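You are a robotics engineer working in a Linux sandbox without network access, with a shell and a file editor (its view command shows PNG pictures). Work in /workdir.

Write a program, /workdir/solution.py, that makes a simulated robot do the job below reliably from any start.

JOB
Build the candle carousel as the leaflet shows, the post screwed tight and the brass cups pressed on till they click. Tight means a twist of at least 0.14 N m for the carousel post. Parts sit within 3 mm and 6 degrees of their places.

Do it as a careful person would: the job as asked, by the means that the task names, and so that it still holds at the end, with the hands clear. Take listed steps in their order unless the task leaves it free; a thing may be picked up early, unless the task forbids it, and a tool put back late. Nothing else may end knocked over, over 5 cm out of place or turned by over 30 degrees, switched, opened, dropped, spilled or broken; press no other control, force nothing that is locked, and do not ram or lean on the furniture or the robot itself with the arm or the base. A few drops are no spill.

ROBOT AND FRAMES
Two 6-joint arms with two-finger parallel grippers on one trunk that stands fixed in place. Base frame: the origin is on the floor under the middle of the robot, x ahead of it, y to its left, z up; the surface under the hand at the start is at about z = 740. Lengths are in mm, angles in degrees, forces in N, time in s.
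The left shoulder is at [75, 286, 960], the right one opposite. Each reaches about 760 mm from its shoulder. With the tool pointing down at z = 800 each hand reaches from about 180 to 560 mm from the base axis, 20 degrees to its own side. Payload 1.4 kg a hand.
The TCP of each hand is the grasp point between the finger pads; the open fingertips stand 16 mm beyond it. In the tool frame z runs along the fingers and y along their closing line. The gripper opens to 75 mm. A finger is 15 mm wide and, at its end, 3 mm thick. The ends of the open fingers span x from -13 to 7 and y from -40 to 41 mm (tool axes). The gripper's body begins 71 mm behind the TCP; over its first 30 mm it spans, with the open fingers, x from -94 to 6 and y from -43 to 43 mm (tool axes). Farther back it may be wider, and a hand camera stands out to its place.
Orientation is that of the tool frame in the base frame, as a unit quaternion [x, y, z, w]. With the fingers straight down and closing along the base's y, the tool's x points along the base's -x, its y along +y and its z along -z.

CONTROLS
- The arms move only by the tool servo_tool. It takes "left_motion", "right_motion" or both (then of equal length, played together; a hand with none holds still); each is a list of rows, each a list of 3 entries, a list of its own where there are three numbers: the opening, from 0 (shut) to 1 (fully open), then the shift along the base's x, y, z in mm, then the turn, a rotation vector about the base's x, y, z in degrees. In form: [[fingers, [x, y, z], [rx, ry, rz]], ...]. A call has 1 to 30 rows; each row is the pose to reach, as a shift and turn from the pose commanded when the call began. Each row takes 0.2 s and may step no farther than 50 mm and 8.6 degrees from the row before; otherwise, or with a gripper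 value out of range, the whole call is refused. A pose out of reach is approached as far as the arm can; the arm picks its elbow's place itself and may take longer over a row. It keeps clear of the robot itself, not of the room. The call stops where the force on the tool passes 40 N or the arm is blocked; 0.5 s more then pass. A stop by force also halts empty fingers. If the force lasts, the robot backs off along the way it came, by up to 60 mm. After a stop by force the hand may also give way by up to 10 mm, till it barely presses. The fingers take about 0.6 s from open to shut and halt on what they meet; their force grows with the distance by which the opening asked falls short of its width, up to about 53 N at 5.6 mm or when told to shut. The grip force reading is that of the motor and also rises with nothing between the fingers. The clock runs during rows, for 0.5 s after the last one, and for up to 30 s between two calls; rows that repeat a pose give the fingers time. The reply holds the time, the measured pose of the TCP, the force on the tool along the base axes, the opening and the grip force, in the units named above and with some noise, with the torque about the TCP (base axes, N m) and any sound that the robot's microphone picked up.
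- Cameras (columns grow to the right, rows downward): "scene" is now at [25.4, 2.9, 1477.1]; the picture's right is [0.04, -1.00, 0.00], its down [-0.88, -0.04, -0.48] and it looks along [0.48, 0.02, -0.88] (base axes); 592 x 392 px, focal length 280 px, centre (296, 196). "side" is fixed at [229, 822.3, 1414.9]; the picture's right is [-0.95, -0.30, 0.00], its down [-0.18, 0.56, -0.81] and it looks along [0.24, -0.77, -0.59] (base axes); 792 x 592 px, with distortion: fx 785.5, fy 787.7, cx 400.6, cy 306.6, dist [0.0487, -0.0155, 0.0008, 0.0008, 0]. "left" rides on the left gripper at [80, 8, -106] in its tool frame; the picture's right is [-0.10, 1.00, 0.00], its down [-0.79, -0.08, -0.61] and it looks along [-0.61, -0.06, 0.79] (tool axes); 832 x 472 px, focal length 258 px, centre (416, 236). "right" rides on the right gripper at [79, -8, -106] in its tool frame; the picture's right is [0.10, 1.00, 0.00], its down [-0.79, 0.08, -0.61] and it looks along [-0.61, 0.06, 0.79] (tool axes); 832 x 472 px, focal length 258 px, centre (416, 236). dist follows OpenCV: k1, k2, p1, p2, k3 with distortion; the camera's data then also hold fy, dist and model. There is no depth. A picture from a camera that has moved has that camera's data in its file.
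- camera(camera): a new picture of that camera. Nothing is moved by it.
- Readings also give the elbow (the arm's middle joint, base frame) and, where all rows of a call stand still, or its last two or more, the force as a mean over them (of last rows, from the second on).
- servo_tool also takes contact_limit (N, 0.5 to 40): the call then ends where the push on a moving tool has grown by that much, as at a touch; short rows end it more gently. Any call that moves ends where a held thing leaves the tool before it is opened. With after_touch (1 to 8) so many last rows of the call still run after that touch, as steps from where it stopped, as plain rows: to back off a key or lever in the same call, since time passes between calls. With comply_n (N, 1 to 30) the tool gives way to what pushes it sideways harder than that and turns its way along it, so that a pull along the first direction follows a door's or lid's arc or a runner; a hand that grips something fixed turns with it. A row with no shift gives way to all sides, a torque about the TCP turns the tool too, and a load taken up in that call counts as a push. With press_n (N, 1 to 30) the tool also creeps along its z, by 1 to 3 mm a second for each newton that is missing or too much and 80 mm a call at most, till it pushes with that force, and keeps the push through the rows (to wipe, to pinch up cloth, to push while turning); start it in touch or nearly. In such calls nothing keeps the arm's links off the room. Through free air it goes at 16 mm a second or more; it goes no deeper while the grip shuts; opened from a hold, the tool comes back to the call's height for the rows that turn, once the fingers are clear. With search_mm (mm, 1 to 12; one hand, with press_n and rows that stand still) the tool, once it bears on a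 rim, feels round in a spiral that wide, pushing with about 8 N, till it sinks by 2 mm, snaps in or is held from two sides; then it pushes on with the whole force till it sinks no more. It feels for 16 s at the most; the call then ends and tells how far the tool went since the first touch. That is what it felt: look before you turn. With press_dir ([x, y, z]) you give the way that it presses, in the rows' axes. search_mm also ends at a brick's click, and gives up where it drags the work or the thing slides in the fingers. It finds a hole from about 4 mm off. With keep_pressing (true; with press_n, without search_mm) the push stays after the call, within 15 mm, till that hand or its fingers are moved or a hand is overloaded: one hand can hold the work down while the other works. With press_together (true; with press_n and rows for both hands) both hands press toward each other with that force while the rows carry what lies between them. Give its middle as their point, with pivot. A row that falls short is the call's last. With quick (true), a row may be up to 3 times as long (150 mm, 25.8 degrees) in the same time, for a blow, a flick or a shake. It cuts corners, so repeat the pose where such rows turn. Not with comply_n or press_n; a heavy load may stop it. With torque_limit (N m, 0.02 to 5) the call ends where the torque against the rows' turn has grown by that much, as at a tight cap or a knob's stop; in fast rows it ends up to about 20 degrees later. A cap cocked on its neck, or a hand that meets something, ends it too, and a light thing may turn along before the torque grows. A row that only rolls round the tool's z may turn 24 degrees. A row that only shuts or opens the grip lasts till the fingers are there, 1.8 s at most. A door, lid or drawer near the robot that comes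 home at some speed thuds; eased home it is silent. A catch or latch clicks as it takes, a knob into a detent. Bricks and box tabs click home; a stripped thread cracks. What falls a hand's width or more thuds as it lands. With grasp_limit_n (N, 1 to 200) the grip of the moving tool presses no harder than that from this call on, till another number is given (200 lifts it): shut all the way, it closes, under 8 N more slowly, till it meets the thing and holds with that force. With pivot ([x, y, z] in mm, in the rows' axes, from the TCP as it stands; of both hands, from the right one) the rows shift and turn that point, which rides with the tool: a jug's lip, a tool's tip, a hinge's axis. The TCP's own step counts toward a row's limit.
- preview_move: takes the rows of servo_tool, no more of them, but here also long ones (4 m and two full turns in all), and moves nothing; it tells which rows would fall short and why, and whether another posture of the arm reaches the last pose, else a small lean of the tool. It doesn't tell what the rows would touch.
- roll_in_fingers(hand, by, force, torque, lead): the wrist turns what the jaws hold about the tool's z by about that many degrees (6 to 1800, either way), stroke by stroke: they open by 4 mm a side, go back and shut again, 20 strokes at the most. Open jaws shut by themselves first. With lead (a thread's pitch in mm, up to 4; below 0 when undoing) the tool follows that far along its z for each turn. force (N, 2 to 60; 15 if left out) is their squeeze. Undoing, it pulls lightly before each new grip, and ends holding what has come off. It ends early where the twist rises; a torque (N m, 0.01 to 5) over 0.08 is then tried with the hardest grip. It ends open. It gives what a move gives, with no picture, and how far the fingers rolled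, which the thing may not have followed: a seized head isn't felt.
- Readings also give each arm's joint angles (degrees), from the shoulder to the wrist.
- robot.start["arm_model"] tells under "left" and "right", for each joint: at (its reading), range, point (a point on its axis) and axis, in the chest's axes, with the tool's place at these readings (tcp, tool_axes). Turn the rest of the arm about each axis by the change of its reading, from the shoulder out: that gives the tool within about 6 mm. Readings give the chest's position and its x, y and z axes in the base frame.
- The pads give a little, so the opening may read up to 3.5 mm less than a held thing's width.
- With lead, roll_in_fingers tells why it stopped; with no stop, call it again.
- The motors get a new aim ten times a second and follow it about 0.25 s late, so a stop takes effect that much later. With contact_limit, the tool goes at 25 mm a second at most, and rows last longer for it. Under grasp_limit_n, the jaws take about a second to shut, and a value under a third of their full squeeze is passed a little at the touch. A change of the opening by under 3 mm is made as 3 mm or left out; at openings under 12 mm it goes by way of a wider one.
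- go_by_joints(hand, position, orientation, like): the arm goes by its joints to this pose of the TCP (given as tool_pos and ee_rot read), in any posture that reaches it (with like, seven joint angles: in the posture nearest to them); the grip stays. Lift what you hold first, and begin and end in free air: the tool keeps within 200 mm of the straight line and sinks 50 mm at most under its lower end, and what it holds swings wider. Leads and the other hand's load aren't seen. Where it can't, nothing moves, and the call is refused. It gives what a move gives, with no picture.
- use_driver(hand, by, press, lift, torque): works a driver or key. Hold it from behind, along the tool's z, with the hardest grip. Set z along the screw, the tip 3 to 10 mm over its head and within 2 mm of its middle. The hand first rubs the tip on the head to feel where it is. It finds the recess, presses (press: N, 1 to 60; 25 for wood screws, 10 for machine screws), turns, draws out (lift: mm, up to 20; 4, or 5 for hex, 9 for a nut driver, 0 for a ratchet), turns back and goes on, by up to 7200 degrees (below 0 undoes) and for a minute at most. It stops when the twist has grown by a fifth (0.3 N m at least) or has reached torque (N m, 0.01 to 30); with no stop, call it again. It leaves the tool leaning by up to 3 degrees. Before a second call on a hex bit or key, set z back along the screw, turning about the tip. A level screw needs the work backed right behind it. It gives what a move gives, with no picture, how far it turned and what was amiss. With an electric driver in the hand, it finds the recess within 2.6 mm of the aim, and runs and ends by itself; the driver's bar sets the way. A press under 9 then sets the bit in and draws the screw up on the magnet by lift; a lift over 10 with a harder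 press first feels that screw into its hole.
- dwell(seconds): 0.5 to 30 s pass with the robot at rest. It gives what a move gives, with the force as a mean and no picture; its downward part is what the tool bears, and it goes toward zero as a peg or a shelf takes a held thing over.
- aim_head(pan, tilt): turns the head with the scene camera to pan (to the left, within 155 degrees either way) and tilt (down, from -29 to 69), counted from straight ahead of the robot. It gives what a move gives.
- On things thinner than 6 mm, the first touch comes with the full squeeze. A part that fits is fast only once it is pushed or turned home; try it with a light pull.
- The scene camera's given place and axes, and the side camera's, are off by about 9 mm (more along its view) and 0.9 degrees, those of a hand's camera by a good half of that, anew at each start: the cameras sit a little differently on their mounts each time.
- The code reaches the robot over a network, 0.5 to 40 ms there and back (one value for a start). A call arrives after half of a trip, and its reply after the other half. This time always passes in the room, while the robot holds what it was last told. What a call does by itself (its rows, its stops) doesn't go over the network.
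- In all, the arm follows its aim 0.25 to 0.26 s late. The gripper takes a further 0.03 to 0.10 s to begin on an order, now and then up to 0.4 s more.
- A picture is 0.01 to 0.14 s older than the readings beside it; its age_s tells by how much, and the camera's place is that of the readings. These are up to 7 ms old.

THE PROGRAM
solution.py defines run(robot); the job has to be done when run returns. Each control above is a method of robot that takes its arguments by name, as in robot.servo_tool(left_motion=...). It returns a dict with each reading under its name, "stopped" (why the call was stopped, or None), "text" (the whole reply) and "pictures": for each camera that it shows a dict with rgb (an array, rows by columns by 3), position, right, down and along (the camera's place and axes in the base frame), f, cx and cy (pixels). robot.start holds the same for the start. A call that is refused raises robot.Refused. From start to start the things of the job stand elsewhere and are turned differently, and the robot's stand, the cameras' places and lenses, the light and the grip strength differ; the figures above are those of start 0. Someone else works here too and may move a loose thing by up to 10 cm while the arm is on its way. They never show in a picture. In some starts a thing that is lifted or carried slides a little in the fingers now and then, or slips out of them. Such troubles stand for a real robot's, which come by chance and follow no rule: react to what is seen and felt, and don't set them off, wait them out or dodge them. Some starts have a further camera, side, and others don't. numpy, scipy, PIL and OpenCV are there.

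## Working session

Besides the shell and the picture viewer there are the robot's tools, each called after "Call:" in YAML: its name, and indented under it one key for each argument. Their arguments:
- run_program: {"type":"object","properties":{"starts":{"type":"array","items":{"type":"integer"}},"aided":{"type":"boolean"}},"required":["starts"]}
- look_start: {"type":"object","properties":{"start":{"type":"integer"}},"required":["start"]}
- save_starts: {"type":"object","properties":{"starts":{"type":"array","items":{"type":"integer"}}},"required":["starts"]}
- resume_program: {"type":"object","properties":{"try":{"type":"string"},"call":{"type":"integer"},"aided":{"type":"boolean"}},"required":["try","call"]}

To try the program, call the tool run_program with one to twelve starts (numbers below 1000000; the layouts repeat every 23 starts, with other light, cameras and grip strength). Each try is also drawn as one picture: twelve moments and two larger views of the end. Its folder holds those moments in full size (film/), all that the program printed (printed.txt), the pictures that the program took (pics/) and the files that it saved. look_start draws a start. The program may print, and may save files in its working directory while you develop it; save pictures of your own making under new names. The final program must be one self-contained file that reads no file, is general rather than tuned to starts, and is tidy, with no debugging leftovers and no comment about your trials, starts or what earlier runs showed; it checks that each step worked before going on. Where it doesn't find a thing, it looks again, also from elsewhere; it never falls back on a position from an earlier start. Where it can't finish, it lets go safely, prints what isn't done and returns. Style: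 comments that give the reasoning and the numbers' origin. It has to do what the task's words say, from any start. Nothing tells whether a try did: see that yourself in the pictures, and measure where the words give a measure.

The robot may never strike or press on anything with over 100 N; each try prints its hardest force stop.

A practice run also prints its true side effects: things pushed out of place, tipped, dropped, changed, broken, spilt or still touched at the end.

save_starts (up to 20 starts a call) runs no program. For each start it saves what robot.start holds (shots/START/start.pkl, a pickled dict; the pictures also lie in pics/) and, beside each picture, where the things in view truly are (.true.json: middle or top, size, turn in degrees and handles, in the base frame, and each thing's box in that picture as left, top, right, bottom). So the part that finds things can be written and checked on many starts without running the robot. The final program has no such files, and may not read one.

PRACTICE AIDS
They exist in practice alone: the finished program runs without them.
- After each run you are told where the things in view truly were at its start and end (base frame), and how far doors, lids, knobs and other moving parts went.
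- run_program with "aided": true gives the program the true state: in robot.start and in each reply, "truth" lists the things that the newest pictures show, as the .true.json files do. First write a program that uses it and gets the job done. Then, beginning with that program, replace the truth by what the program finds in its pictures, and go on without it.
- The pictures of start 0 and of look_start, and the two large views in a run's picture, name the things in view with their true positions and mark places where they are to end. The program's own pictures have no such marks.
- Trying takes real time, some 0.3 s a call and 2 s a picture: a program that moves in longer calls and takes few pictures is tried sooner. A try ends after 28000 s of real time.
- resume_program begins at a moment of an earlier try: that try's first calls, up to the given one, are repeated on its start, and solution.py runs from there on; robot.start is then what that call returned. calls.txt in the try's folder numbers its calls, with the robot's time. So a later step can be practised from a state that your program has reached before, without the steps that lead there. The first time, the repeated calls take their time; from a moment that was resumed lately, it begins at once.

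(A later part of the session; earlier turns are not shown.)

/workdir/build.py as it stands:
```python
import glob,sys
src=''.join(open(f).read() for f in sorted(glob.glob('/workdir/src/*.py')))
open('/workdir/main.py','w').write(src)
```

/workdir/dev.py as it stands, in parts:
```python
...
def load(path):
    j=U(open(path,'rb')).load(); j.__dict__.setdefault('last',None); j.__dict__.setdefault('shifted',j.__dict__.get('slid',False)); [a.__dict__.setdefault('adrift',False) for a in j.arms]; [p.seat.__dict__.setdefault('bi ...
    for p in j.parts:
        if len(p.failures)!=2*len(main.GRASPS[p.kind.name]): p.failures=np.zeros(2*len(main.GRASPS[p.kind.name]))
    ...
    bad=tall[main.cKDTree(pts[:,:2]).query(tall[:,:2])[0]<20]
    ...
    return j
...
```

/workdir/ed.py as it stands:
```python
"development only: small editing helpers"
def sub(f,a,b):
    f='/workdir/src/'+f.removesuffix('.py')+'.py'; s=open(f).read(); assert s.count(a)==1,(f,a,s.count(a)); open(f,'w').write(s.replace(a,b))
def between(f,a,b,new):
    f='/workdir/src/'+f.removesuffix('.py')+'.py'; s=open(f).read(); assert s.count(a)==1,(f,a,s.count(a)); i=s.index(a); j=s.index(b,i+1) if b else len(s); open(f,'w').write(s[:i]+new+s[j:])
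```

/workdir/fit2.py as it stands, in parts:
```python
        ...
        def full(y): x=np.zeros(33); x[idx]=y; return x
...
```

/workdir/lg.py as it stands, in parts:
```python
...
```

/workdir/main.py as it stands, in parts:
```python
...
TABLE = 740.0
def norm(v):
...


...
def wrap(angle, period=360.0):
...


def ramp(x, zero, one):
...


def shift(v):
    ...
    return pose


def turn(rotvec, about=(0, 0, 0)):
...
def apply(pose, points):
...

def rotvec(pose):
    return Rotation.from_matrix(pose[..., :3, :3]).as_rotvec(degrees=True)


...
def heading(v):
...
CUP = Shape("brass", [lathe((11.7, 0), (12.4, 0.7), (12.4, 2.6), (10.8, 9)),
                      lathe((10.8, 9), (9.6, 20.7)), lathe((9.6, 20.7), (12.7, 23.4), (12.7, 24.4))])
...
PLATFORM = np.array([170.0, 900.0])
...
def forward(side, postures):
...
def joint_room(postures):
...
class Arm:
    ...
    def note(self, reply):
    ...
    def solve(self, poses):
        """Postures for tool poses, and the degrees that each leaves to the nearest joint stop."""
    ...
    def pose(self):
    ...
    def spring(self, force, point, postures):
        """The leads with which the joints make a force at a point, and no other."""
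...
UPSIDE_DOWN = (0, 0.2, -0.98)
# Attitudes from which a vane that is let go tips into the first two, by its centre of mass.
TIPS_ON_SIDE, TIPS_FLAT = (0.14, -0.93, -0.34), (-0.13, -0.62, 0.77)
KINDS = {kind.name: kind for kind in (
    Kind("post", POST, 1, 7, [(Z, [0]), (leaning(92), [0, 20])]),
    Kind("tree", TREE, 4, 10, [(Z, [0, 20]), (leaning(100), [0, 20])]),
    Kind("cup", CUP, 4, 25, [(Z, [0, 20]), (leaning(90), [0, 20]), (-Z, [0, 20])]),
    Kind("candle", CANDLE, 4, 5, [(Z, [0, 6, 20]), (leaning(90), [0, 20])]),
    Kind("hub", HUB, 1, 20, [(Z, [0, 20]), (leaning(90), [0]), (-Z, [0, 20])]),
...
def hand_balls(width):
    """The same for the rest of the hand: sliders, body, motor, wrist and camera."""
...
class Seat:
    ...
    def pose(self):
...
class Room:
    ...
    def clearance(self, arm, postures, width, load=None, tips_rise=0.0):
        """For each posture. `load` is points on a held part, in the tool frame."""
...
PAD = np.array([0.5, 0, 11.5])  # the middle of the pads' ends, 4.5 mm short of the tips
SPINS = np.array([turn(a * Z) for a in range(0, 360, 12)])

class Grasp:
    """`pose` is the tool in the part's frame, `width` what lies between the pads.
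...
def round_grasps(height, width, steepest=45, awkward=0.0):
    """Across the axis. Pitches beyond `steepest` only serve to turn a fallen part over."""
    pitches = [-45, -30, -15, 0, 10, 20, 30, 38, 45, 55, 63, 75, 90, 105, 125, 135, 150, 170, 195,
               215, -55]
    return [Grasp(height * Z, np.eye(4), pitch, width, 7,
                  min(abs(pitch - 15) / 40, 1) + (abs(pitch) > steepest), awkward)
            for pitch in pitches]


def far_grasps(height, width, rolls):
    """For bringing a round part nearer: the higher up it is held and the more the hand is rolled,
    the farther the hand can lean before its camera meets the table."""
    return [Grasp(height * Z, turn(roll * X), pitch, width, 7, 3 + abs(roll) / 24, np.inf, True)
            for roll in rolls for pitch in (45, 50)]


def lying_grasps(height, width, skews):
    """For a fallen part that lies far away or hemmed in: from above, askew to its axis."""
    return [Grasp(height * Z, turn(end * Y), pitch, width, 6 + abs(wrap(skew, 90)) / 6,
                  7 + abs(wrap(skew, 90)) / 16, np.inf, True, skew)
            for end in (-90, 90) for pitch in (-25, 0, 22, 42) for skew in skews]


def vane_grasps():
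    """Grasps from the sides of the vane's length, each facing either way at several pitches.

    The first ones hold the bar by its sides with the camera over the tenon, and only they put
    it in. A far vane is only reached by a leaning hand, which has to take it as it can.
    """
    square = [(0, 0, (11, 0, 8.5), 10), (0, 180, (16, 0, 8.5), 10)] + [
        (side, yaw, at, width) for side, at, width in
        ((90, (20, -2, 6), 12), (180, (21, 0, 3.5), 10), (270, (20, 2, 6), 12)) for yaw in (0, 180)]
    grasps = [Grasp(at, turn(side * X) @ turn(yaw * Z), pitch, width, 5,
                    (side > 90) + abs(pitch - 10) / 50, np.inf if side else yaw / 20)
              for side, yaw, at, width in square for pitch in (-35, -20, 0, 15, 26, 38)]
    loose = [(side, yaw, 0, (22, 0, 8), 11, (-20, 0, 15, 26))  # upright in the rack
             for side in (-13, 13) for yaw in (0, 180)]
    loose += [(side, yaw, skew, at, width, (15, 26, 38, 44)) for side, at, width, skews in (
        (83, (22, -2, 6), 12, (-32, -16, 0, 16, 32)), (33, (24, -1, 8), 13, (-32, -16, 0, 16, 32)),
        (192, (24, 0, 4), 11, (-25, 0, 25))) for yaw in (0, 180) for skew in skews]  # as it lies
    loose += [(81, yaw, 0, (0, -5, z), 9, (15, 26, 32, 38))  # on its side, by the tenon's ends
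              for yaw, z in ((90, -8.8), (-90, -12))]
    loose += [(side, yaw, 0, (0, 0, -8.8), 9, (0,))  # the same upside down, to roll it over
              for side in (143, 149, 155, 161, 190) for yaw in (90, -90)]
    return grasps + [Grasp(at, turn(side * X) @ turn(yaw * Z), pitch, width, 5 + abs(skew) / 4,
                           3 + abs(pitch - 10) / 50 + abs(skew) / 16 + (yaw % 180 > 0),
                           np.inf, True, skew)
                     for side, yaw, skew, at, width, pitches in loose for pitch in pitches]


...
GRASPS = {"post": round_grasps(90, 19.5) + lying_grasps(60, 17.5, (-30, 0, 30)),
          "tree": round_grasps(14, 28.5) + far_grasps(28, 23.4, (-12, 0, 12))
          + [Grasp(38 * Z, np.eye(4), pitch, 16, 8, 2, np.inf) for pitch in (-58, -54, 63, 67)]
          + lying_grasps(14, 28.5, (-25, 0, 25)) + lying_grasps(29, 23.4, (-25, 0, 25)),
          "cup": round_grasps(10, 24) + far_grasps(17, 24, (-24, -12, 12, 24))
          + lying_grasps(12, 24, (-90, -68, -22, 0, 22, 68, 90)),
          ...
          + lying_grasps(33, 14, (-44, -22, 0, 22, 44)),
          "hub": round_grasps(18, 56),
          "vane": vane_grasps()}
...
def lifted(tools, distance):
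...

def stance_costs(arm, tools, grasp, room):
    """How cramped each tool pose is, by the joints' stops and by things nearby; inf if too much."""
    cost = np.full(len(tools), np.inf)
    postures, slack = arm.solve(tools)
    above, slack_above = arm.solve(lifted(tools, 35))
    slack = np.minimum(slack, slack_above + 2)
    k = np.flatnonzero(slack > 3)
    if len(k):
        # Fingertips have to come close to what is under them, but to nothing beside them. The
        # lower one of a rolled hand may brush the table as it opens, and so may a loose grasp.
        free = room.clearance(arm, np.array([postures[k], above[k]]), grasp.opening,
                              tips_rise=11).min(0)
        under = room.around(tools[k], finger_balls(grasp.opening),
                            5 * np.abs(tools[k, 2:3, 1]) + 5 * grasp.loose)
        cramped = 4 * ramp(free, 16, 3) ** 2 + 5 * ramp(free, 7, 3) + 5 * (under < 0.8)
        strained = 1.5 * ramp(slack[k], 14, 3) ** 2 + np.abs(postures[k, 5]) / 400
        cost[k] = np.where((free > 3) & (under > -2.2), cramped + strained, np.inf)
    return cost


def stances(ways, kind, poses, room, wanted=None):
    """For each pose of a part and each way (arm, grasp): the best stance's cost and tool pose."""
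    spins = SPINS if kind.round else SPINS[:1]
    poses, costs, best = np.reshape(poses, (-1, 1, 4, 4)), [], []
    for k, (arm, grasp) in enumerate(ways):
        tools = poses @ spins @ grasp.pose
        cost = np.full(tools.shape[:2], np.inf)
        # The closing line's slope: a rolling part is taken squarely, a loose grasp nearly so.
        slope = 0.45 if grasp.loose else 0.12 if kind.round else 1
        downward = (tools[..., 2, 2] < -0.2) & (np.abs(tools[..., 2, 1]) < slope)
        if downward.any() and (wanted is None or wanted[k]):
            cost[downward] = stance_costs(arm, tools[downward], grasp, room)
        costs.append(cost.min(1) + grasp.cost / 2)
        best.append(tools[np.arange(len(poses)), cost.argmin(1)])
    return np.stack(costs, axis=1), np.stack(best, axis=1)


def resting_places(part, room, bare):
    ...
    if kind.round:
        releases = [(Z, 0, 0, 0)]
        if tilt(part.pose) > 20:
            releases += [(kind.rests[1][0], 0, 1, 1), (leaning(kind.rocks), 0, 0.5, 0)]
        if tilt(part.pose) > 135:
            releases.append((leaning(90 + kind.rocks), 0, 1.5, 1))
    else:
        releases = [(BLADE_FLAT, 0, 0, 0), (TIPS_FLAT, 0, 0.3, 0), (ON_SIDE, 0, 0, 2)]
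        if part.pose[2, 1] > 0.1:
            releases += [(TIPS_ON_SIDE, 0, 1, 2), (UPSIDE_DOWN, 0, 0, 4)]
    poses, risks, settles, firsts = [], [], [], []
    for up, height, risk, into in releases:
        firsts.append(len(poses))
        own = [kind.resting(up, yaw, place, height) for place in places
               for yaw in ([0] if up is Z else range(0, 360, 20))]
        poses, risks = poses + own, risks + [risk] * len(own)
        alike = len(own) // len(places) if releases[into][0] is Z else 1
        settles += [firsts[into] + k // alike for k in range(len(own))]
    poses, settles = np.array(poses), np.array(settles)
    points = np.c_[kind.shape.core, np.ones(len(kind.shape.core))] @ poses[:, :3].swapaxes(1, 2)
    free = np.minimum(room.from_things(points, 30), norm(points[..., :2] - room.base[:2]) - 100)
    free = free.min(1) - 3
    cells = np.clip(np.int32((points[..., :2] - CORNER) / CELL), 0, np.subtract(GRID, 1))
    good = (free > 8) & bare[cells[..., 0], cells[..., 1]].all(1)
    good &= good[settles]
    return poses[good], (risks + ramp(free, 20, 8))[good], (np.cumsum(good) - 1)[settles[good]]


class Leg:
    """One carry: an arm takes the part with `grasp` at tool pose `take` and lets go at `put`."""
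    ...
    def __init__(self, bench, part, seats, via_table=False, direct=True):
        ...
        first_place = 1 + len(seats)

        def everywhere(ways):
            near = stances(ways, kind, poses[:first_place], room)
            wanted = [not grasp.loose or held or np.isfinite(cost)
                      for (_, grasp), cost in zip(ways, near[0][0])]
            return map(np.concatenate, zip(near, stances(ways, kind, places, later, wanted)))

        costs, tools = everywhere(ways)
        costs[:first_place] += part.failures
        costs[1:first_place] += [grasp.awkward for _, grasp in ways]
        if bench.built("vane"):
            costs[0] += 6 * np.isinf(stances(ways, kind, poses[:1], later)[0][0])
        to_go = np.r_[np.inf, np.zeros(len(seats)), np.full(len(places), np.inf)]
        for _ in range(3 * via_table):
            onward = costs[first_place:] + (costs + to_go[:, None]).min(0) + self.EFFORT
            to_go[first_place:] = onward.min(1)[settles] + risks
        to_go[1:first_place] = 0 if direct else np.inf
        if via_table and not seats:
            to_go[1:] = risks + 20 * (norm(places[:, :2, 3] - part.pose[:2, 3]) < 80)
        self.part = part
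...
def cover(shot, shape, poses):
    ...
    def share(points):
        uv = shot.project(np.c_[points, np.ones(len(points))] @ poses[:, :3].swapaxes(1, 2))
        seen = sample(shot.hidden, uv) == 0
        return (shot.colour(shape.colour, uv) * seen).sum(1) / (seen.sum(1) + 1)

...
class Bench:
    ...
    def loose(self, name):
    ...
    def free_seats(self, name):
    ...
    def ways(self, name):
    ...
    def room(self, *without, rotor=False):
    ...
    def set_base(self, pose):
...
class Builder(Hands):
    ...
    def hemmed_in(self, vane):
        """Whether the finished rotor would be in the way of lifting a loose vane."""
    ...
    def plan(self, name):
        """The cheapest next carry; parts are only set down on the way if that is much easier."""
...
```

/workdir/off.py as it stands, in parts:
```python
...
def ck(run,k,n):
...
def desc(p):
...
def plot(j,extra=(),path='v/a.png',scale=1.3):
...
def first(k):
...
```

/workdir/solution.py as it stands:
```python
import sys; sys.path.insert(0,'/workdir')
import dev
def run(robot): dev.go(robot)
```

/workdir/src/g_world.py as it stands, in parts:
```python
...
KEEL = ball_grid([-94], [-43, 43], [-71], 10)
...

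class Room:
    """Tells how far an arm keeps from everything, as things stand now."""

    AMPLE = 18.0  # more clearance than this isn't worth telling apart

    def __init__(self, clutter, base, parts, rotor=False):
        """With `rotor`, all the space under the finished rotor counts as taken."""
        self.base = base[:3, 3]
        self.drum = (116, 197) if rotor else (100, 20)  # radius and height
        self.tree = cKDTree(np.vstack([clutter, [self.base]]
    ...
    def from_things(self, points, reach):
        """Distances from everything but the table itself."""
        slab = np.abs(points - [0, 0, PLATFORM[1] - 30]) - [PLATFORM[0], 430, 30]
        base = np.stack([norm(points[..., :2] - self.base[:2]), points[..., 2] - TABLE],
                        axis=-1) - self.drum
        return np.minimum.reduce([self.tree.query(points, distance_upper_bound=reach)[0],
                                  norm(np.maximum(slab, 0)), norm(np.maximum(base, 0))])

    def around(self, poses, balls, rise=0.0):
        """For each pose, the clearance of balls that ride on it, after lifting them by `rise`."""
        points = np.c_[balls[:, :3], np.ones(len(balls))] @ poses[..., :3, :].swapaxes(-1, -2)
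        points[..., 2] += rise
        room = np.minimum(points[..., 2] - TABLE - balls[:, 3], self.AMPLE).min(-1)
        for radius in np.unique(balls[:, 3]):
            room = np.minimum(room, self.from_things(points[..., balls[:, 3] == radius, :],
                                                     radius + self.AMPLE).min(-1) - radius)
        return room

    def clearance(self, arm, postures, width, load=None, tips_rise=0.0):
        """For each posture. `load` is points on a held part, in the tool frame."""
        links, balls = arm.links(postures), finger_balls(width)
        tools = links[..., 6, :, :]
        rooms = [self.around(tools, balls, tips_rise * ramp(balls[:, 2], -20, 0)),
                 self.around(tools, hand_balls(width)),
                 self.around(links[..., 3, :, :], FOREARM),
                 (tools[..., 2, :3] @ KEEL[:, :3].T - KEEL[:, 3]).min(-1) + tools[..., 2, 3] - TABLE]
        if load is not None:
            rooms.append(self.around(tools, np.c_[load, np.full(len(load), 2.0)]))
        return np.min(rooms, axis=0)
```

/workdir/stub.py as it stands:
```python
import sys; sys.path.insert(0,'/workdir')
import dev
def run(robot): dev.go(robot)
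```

```bash
cd /workdir && export OMP_NUM_THREADS=1 OPENBLAS_NUM_THREADS=1 && cat > t.py <<'E'
from off import *
import pickle,glob
def slab(points): return norm(np.maximum(np.abs(points-[0,0,PLATFORM[1]-30])-[PLATFORM[0],430,30],0))
for f in sorted(glob.glob('runs/03[3-9]_start*/dev.pkl')+glob.glob('runs/04*_start*/dev.pkl')):
    D=pickle.load(open(f,'rb')); L=D['log']; j=None; out=[]
    for i,(n,name,k,r) in enumerate(L):
        if k.get('grasp_limit_n')==200:
            h='left' if 'left_motion' in k else 'right'
            if k[h+'_motion'][0][0]==0:
                j=j or ck(42,35,765); arm=j.arms[h=='right']; arm.note(r); q=arm.posture; foot=apply(arm.pose,[0,0,21]); res=[]
                for F in(0,16,20,24,30):
                    Q=q+arm.spring(-F*Z,foot,q); B=hand_balls(24); res.append('%d/%d'%((slab(apply(forward(arm.side,Q),B[:,:3]))-B[:,3]).min(),joint_room(Q)))
                t=''.join(x[3]['text'] for x in L[i+1:i+9]); 
                if 'out of reach' in t or min(int(x) for x in res[-1].split('/'))<12: print(f[5:16],n,h[0],arm.pose[:2,3].round(),*res,'REACH'*('out of reach' in t))
E
python t.py
```

```text
036_start19 394 l [292. -37.] 37/65 14/63 8/62 2/61 -5/60 
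036_start19 522 r [217.  47.] 5/20 -2/29 -2/31 -2/33 0/37 
036_start6/ 333 r [ 370. -107.] 59/38 10/34 0/34 -9/33 -16/32 
039_start23 469 r [365.  -6.] 62/61 25/58 17/57 9/56 -1/55 
039_start27 390 r [356.  41.] 61/62 29/59 22/58 16/57 8/56 
039_start27 404 r [357.  42.] 62/62 29/58 22/58 16/57 9/55 
040_start34 760 r [381. -67.] 81/38 31/35 20/34 12/33 -3/32 
041_start35 781 l [366. 153.] 47/33 -2/30 -12/30 -15/29 -22/28 REACH
042_start35 789 l [362. 156.] 43/31 -3/28 -9/27 -12/27 -20/26 REACH
042_start35 823 l [362. 155.] 44/32 -3/29 -10/28 -13/28 -20/27 REACH
042_start35 853 l [361. 155.] 42/31 -3/28 -8/27 -12/26 -20/25 REACH
042_start35 879 l [362. 155.] 43/32 -4/29 -12/29 -15/28 -22/27 REACH
```

```bash
cd /workdir && export OMP_NUM_THREADS=1 OPENBLAS_NUM_THREADS=1 && cat > e.py <<'E'
from ed import *
sub('g_world','''class Room:
''','''def from_platform(points):
    beyond = np.abs(points - [0, 0, PLATFORM[1] - 30]) - [PLATFORM[0], 430, 30]
    return norm(np.maximum(beyond, 0))


def ride(poses, points):
    """Points as each of several poses carries them."""
    return np.c_[points[:, :3], np.ones(len(points))] @ poses[..., :3, :].swapaxes(-1, -2)


class Room:
''')
sub('g_world','''        slab = np.abs(points - [0, 0, PLATFORM[1] - 30]) - [PLATFORM[0], 430, 30]
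''','')
sub('g_world','''norm(np.maximum(slab, 0)), norm''','''from_platform(points), norm''')
sub('g_world','''np.c_[balls[:, :3], np.ones(len(balls))] @ poses[..., :3, :].swapaxes(-1, -2)''','ride(poses, balls)')
sub('g_world','''(tools[..., 2, :3] @ KEEL[:, :3].T - KEEL[:, 3]).min(-1) + tools[..., 2, 3] - TABLE]''','''(ride(tools, KEEL)[..., 2] - KEEL[:, 3]).min(-1) - TABLE]''')
sub('h_plan','''np.c_[kind.shape.core, np.ones(len(kind.shape.core))] @ poses[:, :3].swapaxes(1, 2)''','ride(poses, kind.shape.core)')
sub('i_bench','''np.c_[points, np.ones(len(points))] @ poses[:, :3].swapaxes(1, 2)''','ride(poses, points)')
s=open('src/g_world.py').read(); i=s.index('def ride('); k=s.index('class Room'); ride=s[i:k]; open('src/g_world.py','w').write(s[:i]+s[k:])
sub('a_frames','def rotvec(pose):',ride+'def rotvec(pose):')
sub('h_plan','def stance_costs(arm, tools, grasp, room):','def stance_costs(arm, tools, grasp, room, push=0):')
sub('h_plan','''        cost[k] = np.where((free > 3)''','''        if push:  # pushing takes an aim far beyond the hand, which must not be in the robot
            aims = postures[k] + arm.spring(-push * Z, tools[k, None, :3, 3], postures[k])
            balls = hand_balls(grasp.width)
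            spare = (from_platform(ride(forward(arm.side, aims), balls)) - balls[:, 3]).min(-1)
            strained += 12 * ramp(spare, 5, -15)
        cost[k] = np.where((free > 3)''')
sub('h_plan','def stances(ways, kind, poses, room, wanted=None):','def stances(ways, kind, poses, room, wanted=None, push=0):')
sub('h_plan','stance_costs(arm, tools[downward], grasp, room)','stance_costs(arm, tools[downward], grasp, room, push)')
between('h_plan','''            near = stances(ways, kind, poses[:first_place], room)''','''
        costs, tools = everywhere(ways)''','''            here = stances(ways, kind, poses[:1], room)
            wanted = [not grasp.loose or held or np.isfinite(cost)
                      for (_, grasp), cost in zip(ways, here[0][0])]
            seated = stances(ways, kind, poses[1:first_place], room, wanted,
                             HARDEST_CLICK * (kind.shape is CUP))
            elsewhere = stances(ways, kind, places, later, wanted)
            return map(np.concatenate, zip(here, seated, elsewhere))
''')
sub('h_plan','''SPINS = np.array''','''HARDEST_CLICK = 28  # N; the cups snap on at 13 N or more
SPINS = np.array''')
E
python e.py && python build.py && cat > t.py <<'E'
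from off import *
for r,k,n in((41,35,765),(36,19,50),(36,13,50),(39,25,224)):
    j=ck(r,k,n); j.due=lambda:'cup'; t=time.time(); l=j.plan('cup'); print(k,round(l.cost,1),l.arm.name,l.choice%len(GRASPS['cup']),desc(l.goal),bool(l.seat),round(time.time()-t))
    if k==19:
        for s in j.free_seats('cup'):
            c=stances(j.ways('cup'),KINDS['cup'],[s.pose],j.room(),push=28)[0][0]+[g.awkward for _,g in j.ways('cup')]; print('  ',s.pose[:2,3],c.min(),c.argmin())
E
python t.py
```

```text
35 4.7 left 6 (450,228,760) yaw 1 up [0. 0. 1.] True 8
19 2.1 right 4 (278,118,760) yaw 1 up [0. 0. 1.] True 3
   [357.4  41.3] 0.06941125504106242 89
   [277.9 117.8] 0.06592428565566383 89
   [201.4  38.2] 5.883536934392663 1
   [280.9 -38.2] 0.07469164847885625 4
13 2.1 right 4 (449,-24,760) yaw -0 up [0. 0. 1.] True 3
25 2.2 right 4 (452,-26,760) yaw 0 up [-0.  0.  1.] True 4
```

```bash
cd /workdir && python see.py 42 35 | awk '($1>=765 && $1<=890) {printf "%s ",$1}'; python lg.py 42 35 790 890 60 | grep -E 'heard|stopped' | cut -c1-200;  grep -h "heard" -c runs/042_start35/calls.txt; python see.py 42 35 777 802 836 867 raw=1 h=150 z=1.1 c=4
```

```text
768 771 779 781 785 788 798 800 804 808 814 816 820 822 830 832 836 840 846 848 852 864 866 870 874 878 886 0Traceback (most recent call last):
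  File "/workdir/see.py", line 26, in <module>
    s=opened(A[0],k)['by'][int(a)]; last={f['shape']:f for f in s['fits']}; h=int(o.get('h',90))
      ~~~~~~~~~~~~~~~~~~~~^^^^^^^^
KeyError: 777
```

```bash
cd /workdir && python see.py 42 35 779 798 830 846 864 886 raw=1 h=170 z=1.1 c=3
```

```text
(no output)
```

View /workdir/v/a.png

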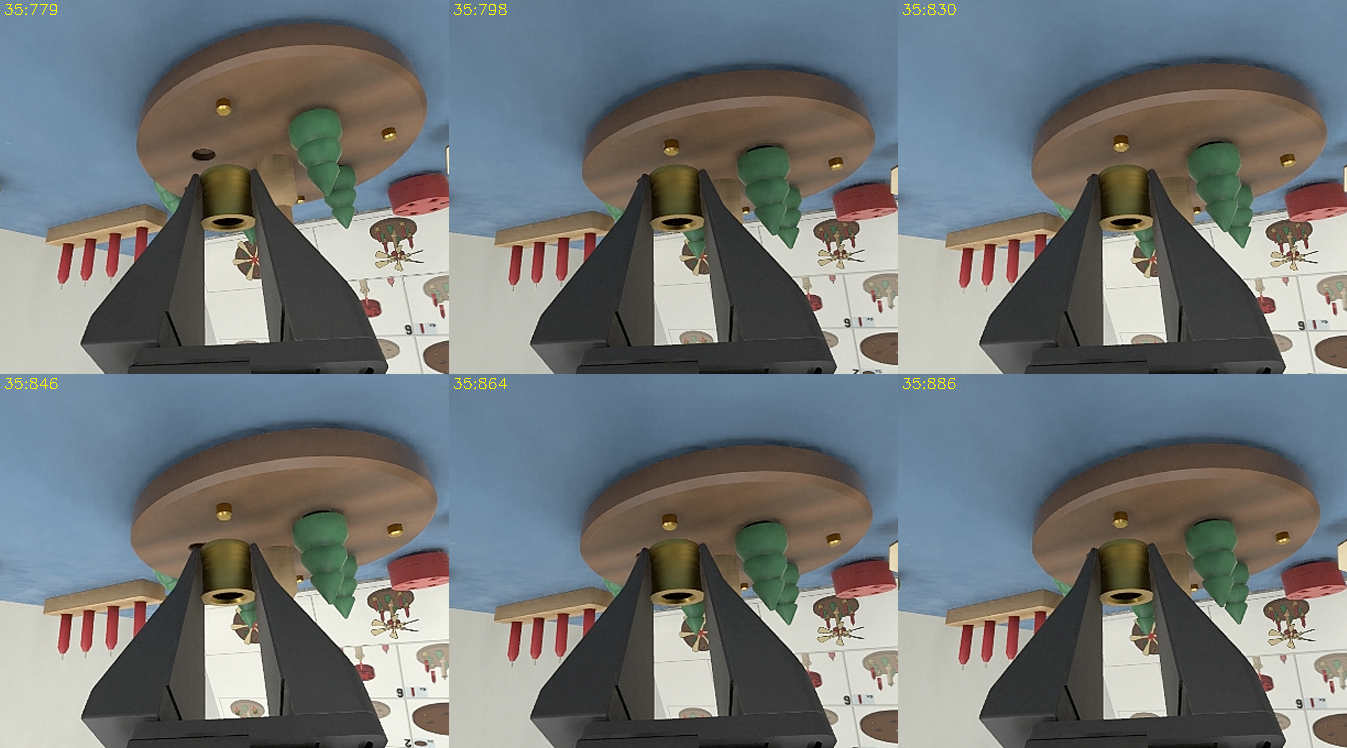

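```bash
cd /workdir && rm -f drop.txt && echo 12 > cap.txt && cp main.py solution.py && cp -r src src_043
```

```text
(no output)
```

Call:
run_program:
  starts: [38,39]

```text
start 38: the program ran to its end; ended at 1722 s after 952 calls; force stops 0; side effects: none; picture: runs/043_start38/film.png
truly, at the start (base frame, mm): carousel base middle [402.0, -39.0, 757.0], turned -90.0 degrees; red taper candle middle [438.0, -268.0, 785.0], turned -83.0 degrees; wax fir tree middle [219.0, -129.0, 768.0], turned -82.0 degrees; red taper candle middle [444.0, -313.0, 785.0], turned -83.0 degrees; wax fir tree middle [555.0, -267.0, 768.0], turned -63.0 degrees; red taper candle middle [450.0, -358.0, 785.0], turned -83.0 degrees; wax fir tree middle [255.0, -406.0, 768.0], turned -21.0 degrees; red taper candle middle [456.0, -402.0, 785.0], turned -83.0 degrees; wax fir tree middle [634.0, -339.0, 768.0], turned -50.0 degrees; rotor hub middle [200.0, 57.0, 755.0], turned 6.0 degrees; rotor vane middle [293.0, 106.0, 750.0], turned 169.0 degrees; rotor vane middle [440.0, 246.0, 764.0], turned 90.0 degrees; rotor vane middle [590.0, 252.0, 750.0], turned 152.0 degrees; rotor vane middle [384.0, 128.0, 764.0], turned -90.0 degrees; rotor vane middle [321.0, 204.0, 750.0], turned -102.0 degrees; rotor vane middle [523.0, 160.0, 762.0], turned 58.0 degrees
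truly, at the end (base frame, mm): carousel base middle [402.0, -39.0, 757.0], turned -89.0 degrees; red taper candle middle [324.0, -40.0, 811.0], turned -22.0 degrees; wax fir tree middle [440.0, 0.0, 783.0], turned 111.0 degrees; red taper candle middle [401.0, 39.0, 811.0], turned -1.0 degrees; wax fir tree middle [363.0, -2.0, 783.0], turned 84.0 degrees; red taper candle middle [480.0, -38.0, 811.0], turned -13.0 degrees; wax fir tree middle [441.0, -77.0, 783.0], turned 52.0 degrees; red taper candle middle [403.0, -117.0, 811.0], turned -12.0 degrees; wax fir tree middle [365.0, -78.0, 783.0], turned -37.0 degrees; rotor hub middle [200.0, 57.0, 755.0], turned 6.0 degrees; rotor vane middle [242.0, 279.0, 750.0], turned 146.0 degrees; rotor vane middle [440.0, 246.0, 764.0], turned 90.0 degrees; rotor vane middle [590.0, 252.0, 750.0], turned 152.0 degrees; rotor vane middle [384.0, 128.0, 764.0], turned -90.0 degrees; rotor vane middle [321.0, 204.0, 750.0], turned -102.0 degrees; rotor vane middle [523.0, 160.0, 762.0], turned 58.0 degrees
Trouble: a cup is not where it was
Trouble: a cup is not where it was
Trouble: no hand can bring a hub to its seat
Trouble: no hand can bring a hub to its seat
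Trouble: no hand can bring a hub to its seat
Trouble: no hand can bring a hub to its seat
Trouble: no hand can bring a hub to its seat
Trouble: no hand can bring a hub to its seat
Trouble: no hand can bring a hub to its seat
Trouble: no hand can bring a hub to its seat
Trouble: no hand can bring a hub to its seat
Trouble: no hand can bring a hub to its seat
Trouble: no hand can bring a hub to its seat
Trouble: no hand can bring a hub to its seat
Not done: 1 x hub, 6 x vane

start 39: the program ran to its end; ended at 1982 s after 1115 calls; force stops 0; side effects: none; picture: runs/043_start39/film.png
truly, at the start (base frame, mm): carousel base middle [450.0, -105.0, 757.0], turned -90.0 degrees; red taper candle middle [536.0, -285.0, 785.0], turned -95.0 degrees; wax fir tree middle [248.0, -248.0, 768.0], turned -3.0 degrees; red taper candle middle [532.0, -329.0, 785.0], turned -95.0 degrees; wax fir tree middle [261.0, -135.0, 768.0], turned 0.0 degrees; red taper candle middle [528.0, -374.0, 785.0], turned -95.0 degrees; wax fir tree middle [462.0, -366.0, 768.0], turned -173.0 degrees; red taper candle middle [524.0, -419.0, 785.0], turned -95.0 degrees; wax fir tree middle [413.0, -261.0, 768.0], turned 133.0 degrees; rotor hub middle [450.0, 69.0, 755.0], turned -80.0 degrees; rotor vane middle [590.0, -50.0, 750.0], turned 102.0 degrees; rotor vane middle [559.0, 226.0, 764.0], turned 91.0 degrees; rotor vane middle [615.0, 227.0, 764.0], turned 91.0 degrees; rotor vane middle [287.0, 45.0, 750.0], turned -29.0 degrees; rotor vane middle [358.0, 207.0, 750.0], turned -4.0 degrees; rotor vane middle [621.0, 67.0, 750.0], turned -97.0 degrees
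truly, at the end (base frame, mm): carousel base middle [451.0, -105.0, 757.0], turned -88.0 degrees; red taper candle middle [449.0, -27.0, 811.0], turned -105.0 degrees; wax fir tree middle [488.0, -65.0, 783.0], turned 21.0 degrees; red taper candle middle [529.0, -103.0, 811.0], turned -8.0 degrees; wax fir tree middle [412.0, -68.0, 783.0], turned 25.0 degrees; red taper candle middle [373.0, -107.0, 811.0], turned -67.0 degrees; wax fir tree middle [414.0, -144.0, 783.0], turned -160.0 degrees; red taper candle middle [453.0, -182.0, 811.0], turned -22.0 degrees; wax fir tree middle [491.0, -142.0, 783.0], turned 133.0 degrees; rotor hub middle [451.0, -105.0, 903.0], turned -98.0 degrees; rotor vane middle [590.0, -50.0, 750.0], turned 102.0 degrees; rotor vane middle [391.0, -128.0, 918.0], turned -158.0 degrees; rotor vane middle [615.0, 227.0, 764.0], turned 91.0 degrees; rotor vane middle [501.0, -144.0, 918.0], turned -38.0 degrees; rotor vane middle [460.0, -41.0, 918.0], turned 82.0 degrees; rotor vane middle [511.0, -81.0, 918.0], turned 22.0 degrees
Trouble: a cup slipped out of the right hand
Trouble: no hand can bring a vane to its seat
Trouble: no hand can bring a vane to its seat
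Trouble: no hand can bring a vane to its seat
Trouble: no hand can bring a vane to its seat
Trouble: no hand can bring a vane to its seat
Trouble: no hand can bring a vane to its seat
Trouble: no hand can bring a vane to its seat
Trouble: no hand can bring a vane to its seat
Trouble: no hand can bring a vane to its seat
Trouble: no hand can bring a vane to its seat
Trouble: no hand can bring a vane to its seat
Trouble: no hand can bring a vane to its seat
Not done: 2 x vane
```

```bash
cd /workdir; cp solution.py fallback_043.py; cp stub.py solution.py; cat vp.py; for k in $(seq 0 45); do f=$(ls runs/*_start$k/ck_50.pkl 2>/dev/null | tail -1); [ -n "$f" ] && echo -n "$k:${f:5:3} "; done
```

```text
"development only: plays the whole plan offline from a first_look checkpoint"
from off import *
import sys,re
def play(k,run=None,n=50,routes=True):
    j=ck(run,k,n) if run else first(k); j.last=None; out=[]; t0=time.time(); j.tight=True
    for a in j.arms: a.reading=forward(a.side,view_posture(a,PARKED))
    for it in range(70):
        name=j.next_kind()
        if not name: break
        if name=='vane' and j.built('vane'):
            a=j.rotor_turn()
            if a: hub=j.built('hub')[0]; hub.home=hub.home@turn(a*Z); j.set_base(j.base); out.append('T%d'%a)
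        try: leg=j.plan(name)
        except Trouble as t: out.append(str(t)); break
        p=leg.part; j.last=p; bad=''
        if routes:
          try:
            arm=leg.arm; arm.opening=leg.grasp.opening; q=hover(arm,leg.take,75); route(arm,q,j.room()); keep=arm.reading; bad='a'
            arm.reading=forward(arm.side,arm.solve(shift(30*Z)@leg.take)[0]); held=inv(leg.take)@p.pose
            q=hover(arm,leg.put,45); route(arm,q,j.room(p),apply(held,p.shape.skin[:150])); bad=''
          except Trouble: bad='!route'+bad
          arm.reading=forward(arm.side,view_posture(arm,PARKED))
        out.append('%s%s%d%s%.1f%s'%(name[:2] if name!='vane' else 'v%d'%[q for q in j.parts if q.kind is p.kind].index(p),leg.arm.name[0],leg.choice%len(GRASPS[name]),'=' if leg.seat else '>',leg.cost,bad))
        if leg.seat: p.seat,p.home=leg.seat,leg.seat.home; j.set_base(j.base)
        else: p.pose=leg.rest
        if leg.seat and name=='post':
            p.home=shift(20*Z); w=j.base_place(j.base[:3,3])-j.base[:3,3]; j.set_base(shift(w)@j.base); out+=[] if norm(w)<1 else ['S%d,%d'%tuple(w[:2])]
    print(k,np.int32(j.base[:2,3]),' '.join(o for o in out if not re.match(r'.*=[23]\.\d$',o)),'%.0fs'%(time.time()-t0),flush=True); return j
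if __name__=='__main__':
    for a in sys.argv[1:]: play(*a.split(':'))
0:027 1:037 2:025 3:033 4:027 5:027 6:036 7:033 8:033 9:034 10:034 11:034 12:034 13:036 14:034 15:035 16:034 17:037 18:035 19:037 20:035 21:035 22:035 23:039 24:038 25:039 27:039 28:039 32:039 33:039 34:040 35:040 37:040 40:038 42:038 
```

```bash
cd /workdir && export OMP_NUM_THREADS=1 OPENBLAS_NUM_THREADS=1 && sed -i 's/j.next_kind()/j.due()/; s/q=hover(/q=j.hover(/g' vp.py && (timeout 570 python vp.py 15 16 18 20 21 22 11 12 > o1.txt 2>&1 & timeout 570 python vp.py 23 27 28 34 17 19 13 14 > o2.txt 2>&1; wait); cat o1.txt o2.txt | cut -c1-420
```

```text
15 [400 -37] trr1>5.6 trr6>4.9 cul23>8.3 cur1>6.5 hul0>2.4 hul20>2.4 no hand can bring a hub to its seat 63s
16 [ 448 -103] por7>4.7 cur6=4.6 cur8>5.6 v0r13>8.2 v5l169>15.4 v5l16>7.8 v5l3>4.7 v1l15>9.1 v1l4>5.5 T60 v0r15>5.2 T60 v3l10>5.4 T60 no hand can bring a vane to its seat 108s
18 [448  -6] por7>4.7 trr5>5.0 cul7>5.0 v2l17>11.2 v4l4=4.6 v0l19>8.4 v0r4=4.6 T-50 v2r15>6.7 v2r4=4.0 T-60 v1l21>9.2 v1r15>6.6 v1r4=4.0 T-60 v3l15>9.7 v3r15>6.8 v3r4=4.0 123s
20 [402 -45] por6=4.5 trr2=4.3 v0l22>8.0 v4l4=4.5 v0r15>5.2 v2r20>10.4 v2r15>6.7 T-100 v1l17>8.6 v3l8>8.3 v3r2=5.8 105s
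21 [465  45] por6=4.4 S-33,0 trr3=4.2 trr4>4.9 trl8>7.5 cul7>5.0 car26>4.3 car4>4.3 v4l4=4.2 T40 v1l15>6.8 v1l4=4.0 v2l1=11.7 v5l15>16.5 v5r9>13.5 v5l9=11.1 T-90 v0l16>7.7 v0l4=4.2 90s
23 [449  -4] trr6=5.8 cur6=4.6 cur7>4.9 v1l58>9.2 v4l86>16.3 v1l4=4.0 v0r14>7.1 v4r15>7.2 v4r4=4.4 T-60 v2l20>9.1 v2r15>6.6 v2r4=4.0 T-70 v3l16>9.6 v3r15>6.7 T-50 v5l174>12.8 v5r4=5.1 99s
27 [442  52] por6=4.4 S-33,0 trr2=4.0 trr4>5.4 trr6>6.4 cur4>4.4 cur6>4.7 car25>4.3 car25>4.3 v0r20>7.6 v1l21>8.4 v1l9>5.2 v0r8>6.9 v4l14>9.8 v4r15>7.2 v4l2=4.4 T90 v5l14>8.4 v5r15>5.6 v2l172>10.8 123s
28 [430   2] por7>4.7 S-31,0 trl7=6.5 cur6=4.6 cur7>7.1 v0r15>6.5 v3l21>9.8 v2l172>11.4 v5l4=5.0 T40 v4l13>10.9 v4r16>7.9 v4l4=4.6 v3l7>14.0 v3l9=11.2 T60 v1l23>11.3 v1r16>8.2 v1l4=4.7 134s
34 [464 -57] por8>4.9 S-33,0 trl8=8.1 cur7>5.0 cur7>5.1 hul6=4.4 v2r14>7.6 v1l15>9.3 v3l65>15.1 v1l5=6.5 v3r16>6.9 v3r4=4.0 T-40 v5l16>9.3 v5r4=5.7 v4l7>14.2 v4r9=11.2 v0l73>21.5 v0l20>15.7 v0l10=12.7 123s
```

```bash
cd /workdir && export OMP_NUM_THREADS=1 OPENBLAS_NUM_THREADS=1 && cat > t.py <<'E'
from off import *
j=first(15); p=j.loose('hub')[0]; room=j.room(p); print(desc(p.pose))
for roll in(-24,-12,0,12,24):
    row=[]
    for pitch in(-45,-38,-30,-22,-15,0,15,30):
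        best=(-99,)
        for arm in j.arms:
            g=Grasp(20*Z,turn(roll*X),pitch,56,7,0); T=p.pose@SPINS@g.pose; q,s=arm.solve(T); q2,s2=arm.solve(lifted(T,35)); ok=np.minimum(s,s2+2)>3
            if ok.any(): f=room.clearance(arm,np.array([q[ok],q2[ok]]),70,tips_rise=11).min(0); best=max(best,(round(f.max()),arm.name[0],round(heading(-T[ok][f.argmax()][:,0]))))
        row.append('%d:%s'%(pitch,'/'.join(map(str,best))))
    print(roll,*row)
j=first(16); G=GRASPS['vane']
for p in j.loose('vane'):
    c=stances(j.ways('vane'),p.kind,[p.pose],j.room(p))[0][0]; print(desc(p.pose),[('lr'[i//len(G)],int(i%len(G)),round(float(c[i]),1)) for i in np.argsort(c)[:5] if c[i]<99],j.hemmed_in(p))
a=plot(j,path=None,scale=.8); b=plot(first(15),path=None,scale=.8); cv2.imwrite('v/a.png',np.vstack([a,b]))
E
python t.py
```

```text
(197,58,738) yaw 5 up [-0. -0.  1.]
-24 -45:-17/r/-77 -38:-3/l/-36 -30:9/r/-44 -22:9/r/-64 -15:9/r/-61 0:2/l/-67 15:-1/l/-84 30:3/l/-89
-12 -45:-9/r/-31 -38:6/r/-28 -30:16/r/-50 -22:5/r/-60 -15:-2/r/-58 0:-11/l/-91 15:-11/l/-87 30:-11/l/-120
0 -45:-2/l/41 -38:9/r/-19 -30:-2/r/-55 -22:-11/l/65 -15:-16/r/77 0:-16/r/77 15:-16/r/89 30:-16/r/89
12 -45:-9/r/-43 -38:6/r/26 -30:15/l/48 -22:6/r/58 -15:-4/r/57 0:-11/r/65 15:-11/r/74 30:-11/r/82
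24 -45:-17/r/-9 -38:-3/r/35 -30:9/r/31 -22:9/r/51 -15:9/r/60 0:3/r/65 15:-1/r/83 30:3/r/88
(245,66,744) yaw -29 up [ 0.1 -1.   0.2] [('l', 13, 0.8), ('r', 22, 0.8), ('r', 13, 0.9), ('r', 12, 0.9), ('r', 23, 1.1)] True
(312,210,744) yaw -4 up [ 0.1 -1.   0.2] [('l', 14, 0.3), ('l', 13, 0.6), ('l', 15, 0.9), ('l', 12, 1.0), ('r', 20, 1.7)] False
(599,-90,745) yaw 103 up [ 0.1 -1.   0.1] [] True
(558,183,764) yaw 92 up [-0.  0.  1.] [('l', 10, 0.4), ('l', 2, 0.4), ('l', 11, 0.5), ('l', 9, 0.8), ('l', 54, 1.7)] False
(617,186,761) yaw 97 up [0. 0. 1.] [('l', 54, 1.9), ('l', 55, 1.9), ('l', 49, 2.0), ('l', 48, 2.1)] False
(624,113,744) yaw -99 up [ 0.1 -1.   0.2] [('l', 169, 3.1), ('l', 170, 3.2), ('l', 171, 7.8)] True
```

View /workdir/v/a.png

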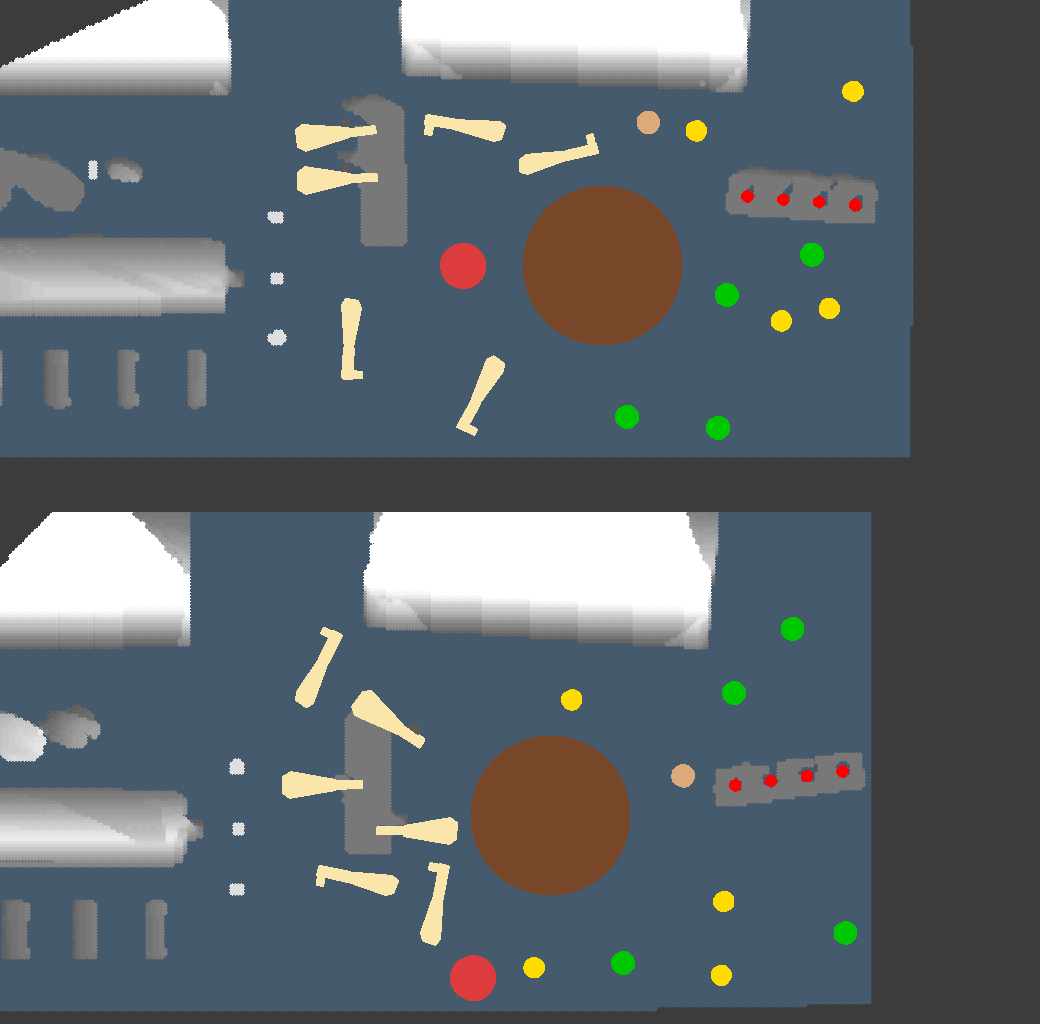

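```bash
cd /workdir && export OMP_NUM_THREADS=1 OPENBLAS_NUM_THREADS=1 && cat > t.py <<'E'
from off import *
def seat_all(j,names):
    for name in names:
        for p in j.loose(name): s=j.free_seats(name)[0]; p.seat=s; p.home=s.home if name!='post' else shift(20*Z); j.set_base(j.base)
def search(j,p,label):
    room=j.room(p); res=[]
    for arm in j.arms:
        for side,skew,pitch,yaw in itertools.product((51,61,71,81,91,101,111),(-40,-32,-16,0,16,32,40),(-20,0,15,26,38,44),(0,180)):
            g=Grasp((22,-2,6),turn(side*X)@turn(yaw*Z),pitch,12,5+abs(skew)/4,0,loose=True,skew=skew); c=stance_costs(arm,(p.pose@g.pose)[None],g,room)[0]
            if c<99: res.append((abs(side-81)/10+abs(skew)/16+c,'%s s%d k%d p%d y%d c%.1f'%(arm.name[0],side,skew,pitch,yaw,c)))
    print(label,len(res),[r[1] for r in sorted(res)[:6]])
j=first(16); V=j.loose('vane')
search(j,V[2],'start'); seat_all(j,['post']); search(j,V[2],'post'); seat_all(j,['tree','cup','candle','hub']); search(j,V[2],'all')
G=GRASPS['vane']
for p in V[3:5]:
    c=stances(j.ways('vane'),p.kind,[p.pose],j.room(p))[0][0]; print(desc(p.pose),[('lr'[i//len(G)],int(i%len(G)),round(float(c[i]),1)) for i in np.argsort(c)[:9] if c[i]<99]); l=Leg(j,p,j.free_seats('vane'),True); print(l.cost,l.choice)
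E
python t.py
```

```text
start 80 ['r s71 k0 p26 y0 c0.6', 'r s71 k0 p15 y0 c0.6', 'r s71 k-16 p15 y0 c0.6', 'r s71 k-16 p26 y0 c0.6', 'r s61 k0 p0 y0 c0.7', 'r s61 k0 p15 y180 c0.8']
post 97 ['r s71 k0 p0 y180 c0.5', 'r s71 k0 p26 y0 c0.6', 'r s71 k0 p15 y0 c0.6', 'r s71 k0 p-20 y180 c0.8', 'r s81 k-32 p38 y0 c0.5', 'r s71 k-16 p15 y0 c0.6']
all 10 ['r s71 k0 p-20 y180 c1.3', 'r s61 k16 p-20 y180 c1.4', 'r s61 k-32 p0 y0 c1.2', 'r s61 k-40 p0 y0 c0.9', 'r s81 k32 p44 y180 c4.1', 'r s81 k-16 p38 y0 c5.2']
(558,183,764) yaw 92 up [-0.  0.  1.] [('l', 10, 0.4), ('l', 2, 0.4), ('l', 11, 0.5), ('l', 9, 0.8), ('l', 54, 1.7), ('l', 53, 1.8), ('l', 49, 1.9), ('l', 50, 1.9), ('l', 55, 1.9)]
5.1235416046851725 10
(617,186,761) yaw 97 up [0. 0. 1.] [('l', 54, 1.9), ('l', 55, 1.9), ('l', 49, 2.0), ('l', 48, 2.1)]
inf 0
```

```bash
cd /workdir && export OMP_NUM_THREADS=1 OPENBLAS_NUM_THREADS=1 && cat > e.py <<'E'
from ed import *
sub('h_plan','''    pitches = [-45, -30, -15, 0, 10, 20, 30, 38, 45, 55, 63, 75, 90, 105, 125, 135, 150, 170, 195,
               215, -55]''','''    pitches = [-45, -30, -15, 0, 10, 20, 30, 38, 45, 55, 63, 75, 90, 105, 125, 135, 150, 170, 195,
               215, -55, -38]''')
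between('h_plan','def far_grasps','def lying_grasps','''def rolled_grasps(height, width, rolls):
    """For a round part that stands very far or very near: the higher up it is held and the more
    the hand is rolled, the farther the hand can lean before it meets the table."""
    return [Grasp(height * Z, turn(roll * X), pitch, width, 7, 3 + abs(roll) / 24, np.inf, True)
            for roll in rolls for pitch in (45, 50, -30)]


''')
between('h_plan','    loose += [(side, yaw, skew, at, width, (15, 26, 38, 44))','    loose += [(81, yaw','''    loose += [(side, yaw, skew, at, width, (-20, 0, 15, 26, 38, 44))  # as it lies, in three ways
              for sides, at, width in (((61, 71, 83, 95, 105), (22, -2, 6), 12),
                                       ((10, 22, 33, 58), (24, -1, 8), 13),
                                       ((170, 192, 212), (24, 0, 4), 11))
              for side in sides for yaw in (0, 180) for skew in (-32, -16, 0, 16, 32)]
''')
sub('h_plan','''3 + abs(pitch - 10) / 50 + abs(skew) / 16 + (yaw % 180 > 0),''','''3 + abs(pitch - 10) / 50 + abs(skew) / 16 + abs(wrap(side, 90)) / 20
                           + (yaw % 180 > 0),''')
s=open('src/h_plan.py').read().replace('far_grasps','rolled_grasps'); open('src/h_plan.py','w').write(s)
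sub('h_plan','''"hub": round_grasps(18, 56),''','''"hub": round_grasps(18, 56) + rolled_grasps(20, 56, (-12, 12)),''')
sub('f_parts','''# Attitudes from which a vane that is let go tips into the first two, by its centre of mass.
TIPS_ON_SIDE, TIPS_FLAT = (0.14, -0.93, -0.34), (-0.13, -0.62, 0.77)''','''# Attitudes from which a vane that is let go tips into the first two, by its centre of mass.
TIPS_ON_SIDE, TIPS_FLAT = (0.14, -0.93, -0.34), (-0.13, -0.62, 0.77)
NEARLY_UPRIGHT = (-0.14, -0.17, 0.97)''')
sub('h_plan','''        if part.pose[2, 1] > 0.1:
            releases += [(TIPS_ON_SIDE, 0, 1, 2), (UPSIDE_DOWN, 0, 0, 4)]
''','''        if part.pose[2, 2] > 0.95:
            releases.append((NEARLY_UPRIGHT, 0, 2, 0))
        elif part.pose[2, 1] > 0.1:
            releases += [(TIPS_ON_SIDE, 0, 1, 2), (UPSIDE_DOWN, 0, 0, 4)]
''')
between('h_plan','''            here = stances(ways, kind, poses[:1], room)''','''            seated = stances''','''            loose = np.array([grasp.loose for _, grasp in ways])
            here = stances(ways, kind, poses[:1], room, ~loose | via_table | held)
            # Of the many loose grasps, only the easiest few are followed up.
            ease = np.where(loose, here[0][0] + (0 if held else part.failures), np.inf)
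            wanted = ~loose | held | np.isfinite(ease) & (ease.argsort().argsort() < 40)
''')
sub('h_plan','''stances(ways, kind, poses[:1], later)[0][0])''','''stances(ways, kind, poses[:1], later,
                                             np.isfinite(costs[0]))[0][0])''')
sub('h_plan','''        tools = poses @ spins @ grasp.pose
        cost = np.full(tools.shape[:2], np.inf)
        # The closing''','''        tools = poses @ grasp.pose
        cost = np.full(tools.shape[:2], np.inf)
        # The closing''')
sub('h_plan','''np.reshape(poses, (-1, 1, 4, 4)), [], []''','''np.reshape(poses, (-1, 1, 4, 4)) @ spins, [], []''')
E
python e.py && python build.py && sed -n '/^def stances/,/^def resting/p' main.py && python -c "
import main; print({k:len(v) for k,v in main.GRASPS.items()})"
```

```text
def stances(ways, kind, poses, room, wanted=None, push=0):
    """For each pose of a part and each way (arm, grasp): the best stance's cost and tool pose."""
    spins = SPINS if kind.round else SPINS[:1]
    poses, costs, best = np.reshape(poses, (-1, 1, 4, 4)) @ spins, [], []
    for k, (arm, grasp) in enumerate(ways):
        tools = poses @ grasp.pose
        cost = np.full(tools.shape[:2], np.inf)
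        # The closing line's slope: a rolling part is taken squarely, a loose grasp nearly so.
        slope = 0.45 if grasp.loose else 0.12 if kind.round else 1
        downward = (tools[..., 2, 2] < -0.2) & (np.abs(tools[..., 2, 1]) < slope)
        if downward.any() and (wanted is None or wanted[k]):
            cost[downward] = stance_costs(arm, tools[downward], grasp, room, push)
        costs.append(cost.min(1) + grasp.cost / 2)
        best.append(tools[np.arange(len(poses)), cost.argmin(1)])
    return np.stack(costs, axis=1), np.stack(best, axis=1)


def resting_places(part, room, bare):
{'post': 46, 'tree': 83, 'cup': 90, 'candle': 84, 'hub': 28, 'vane': 802}
```

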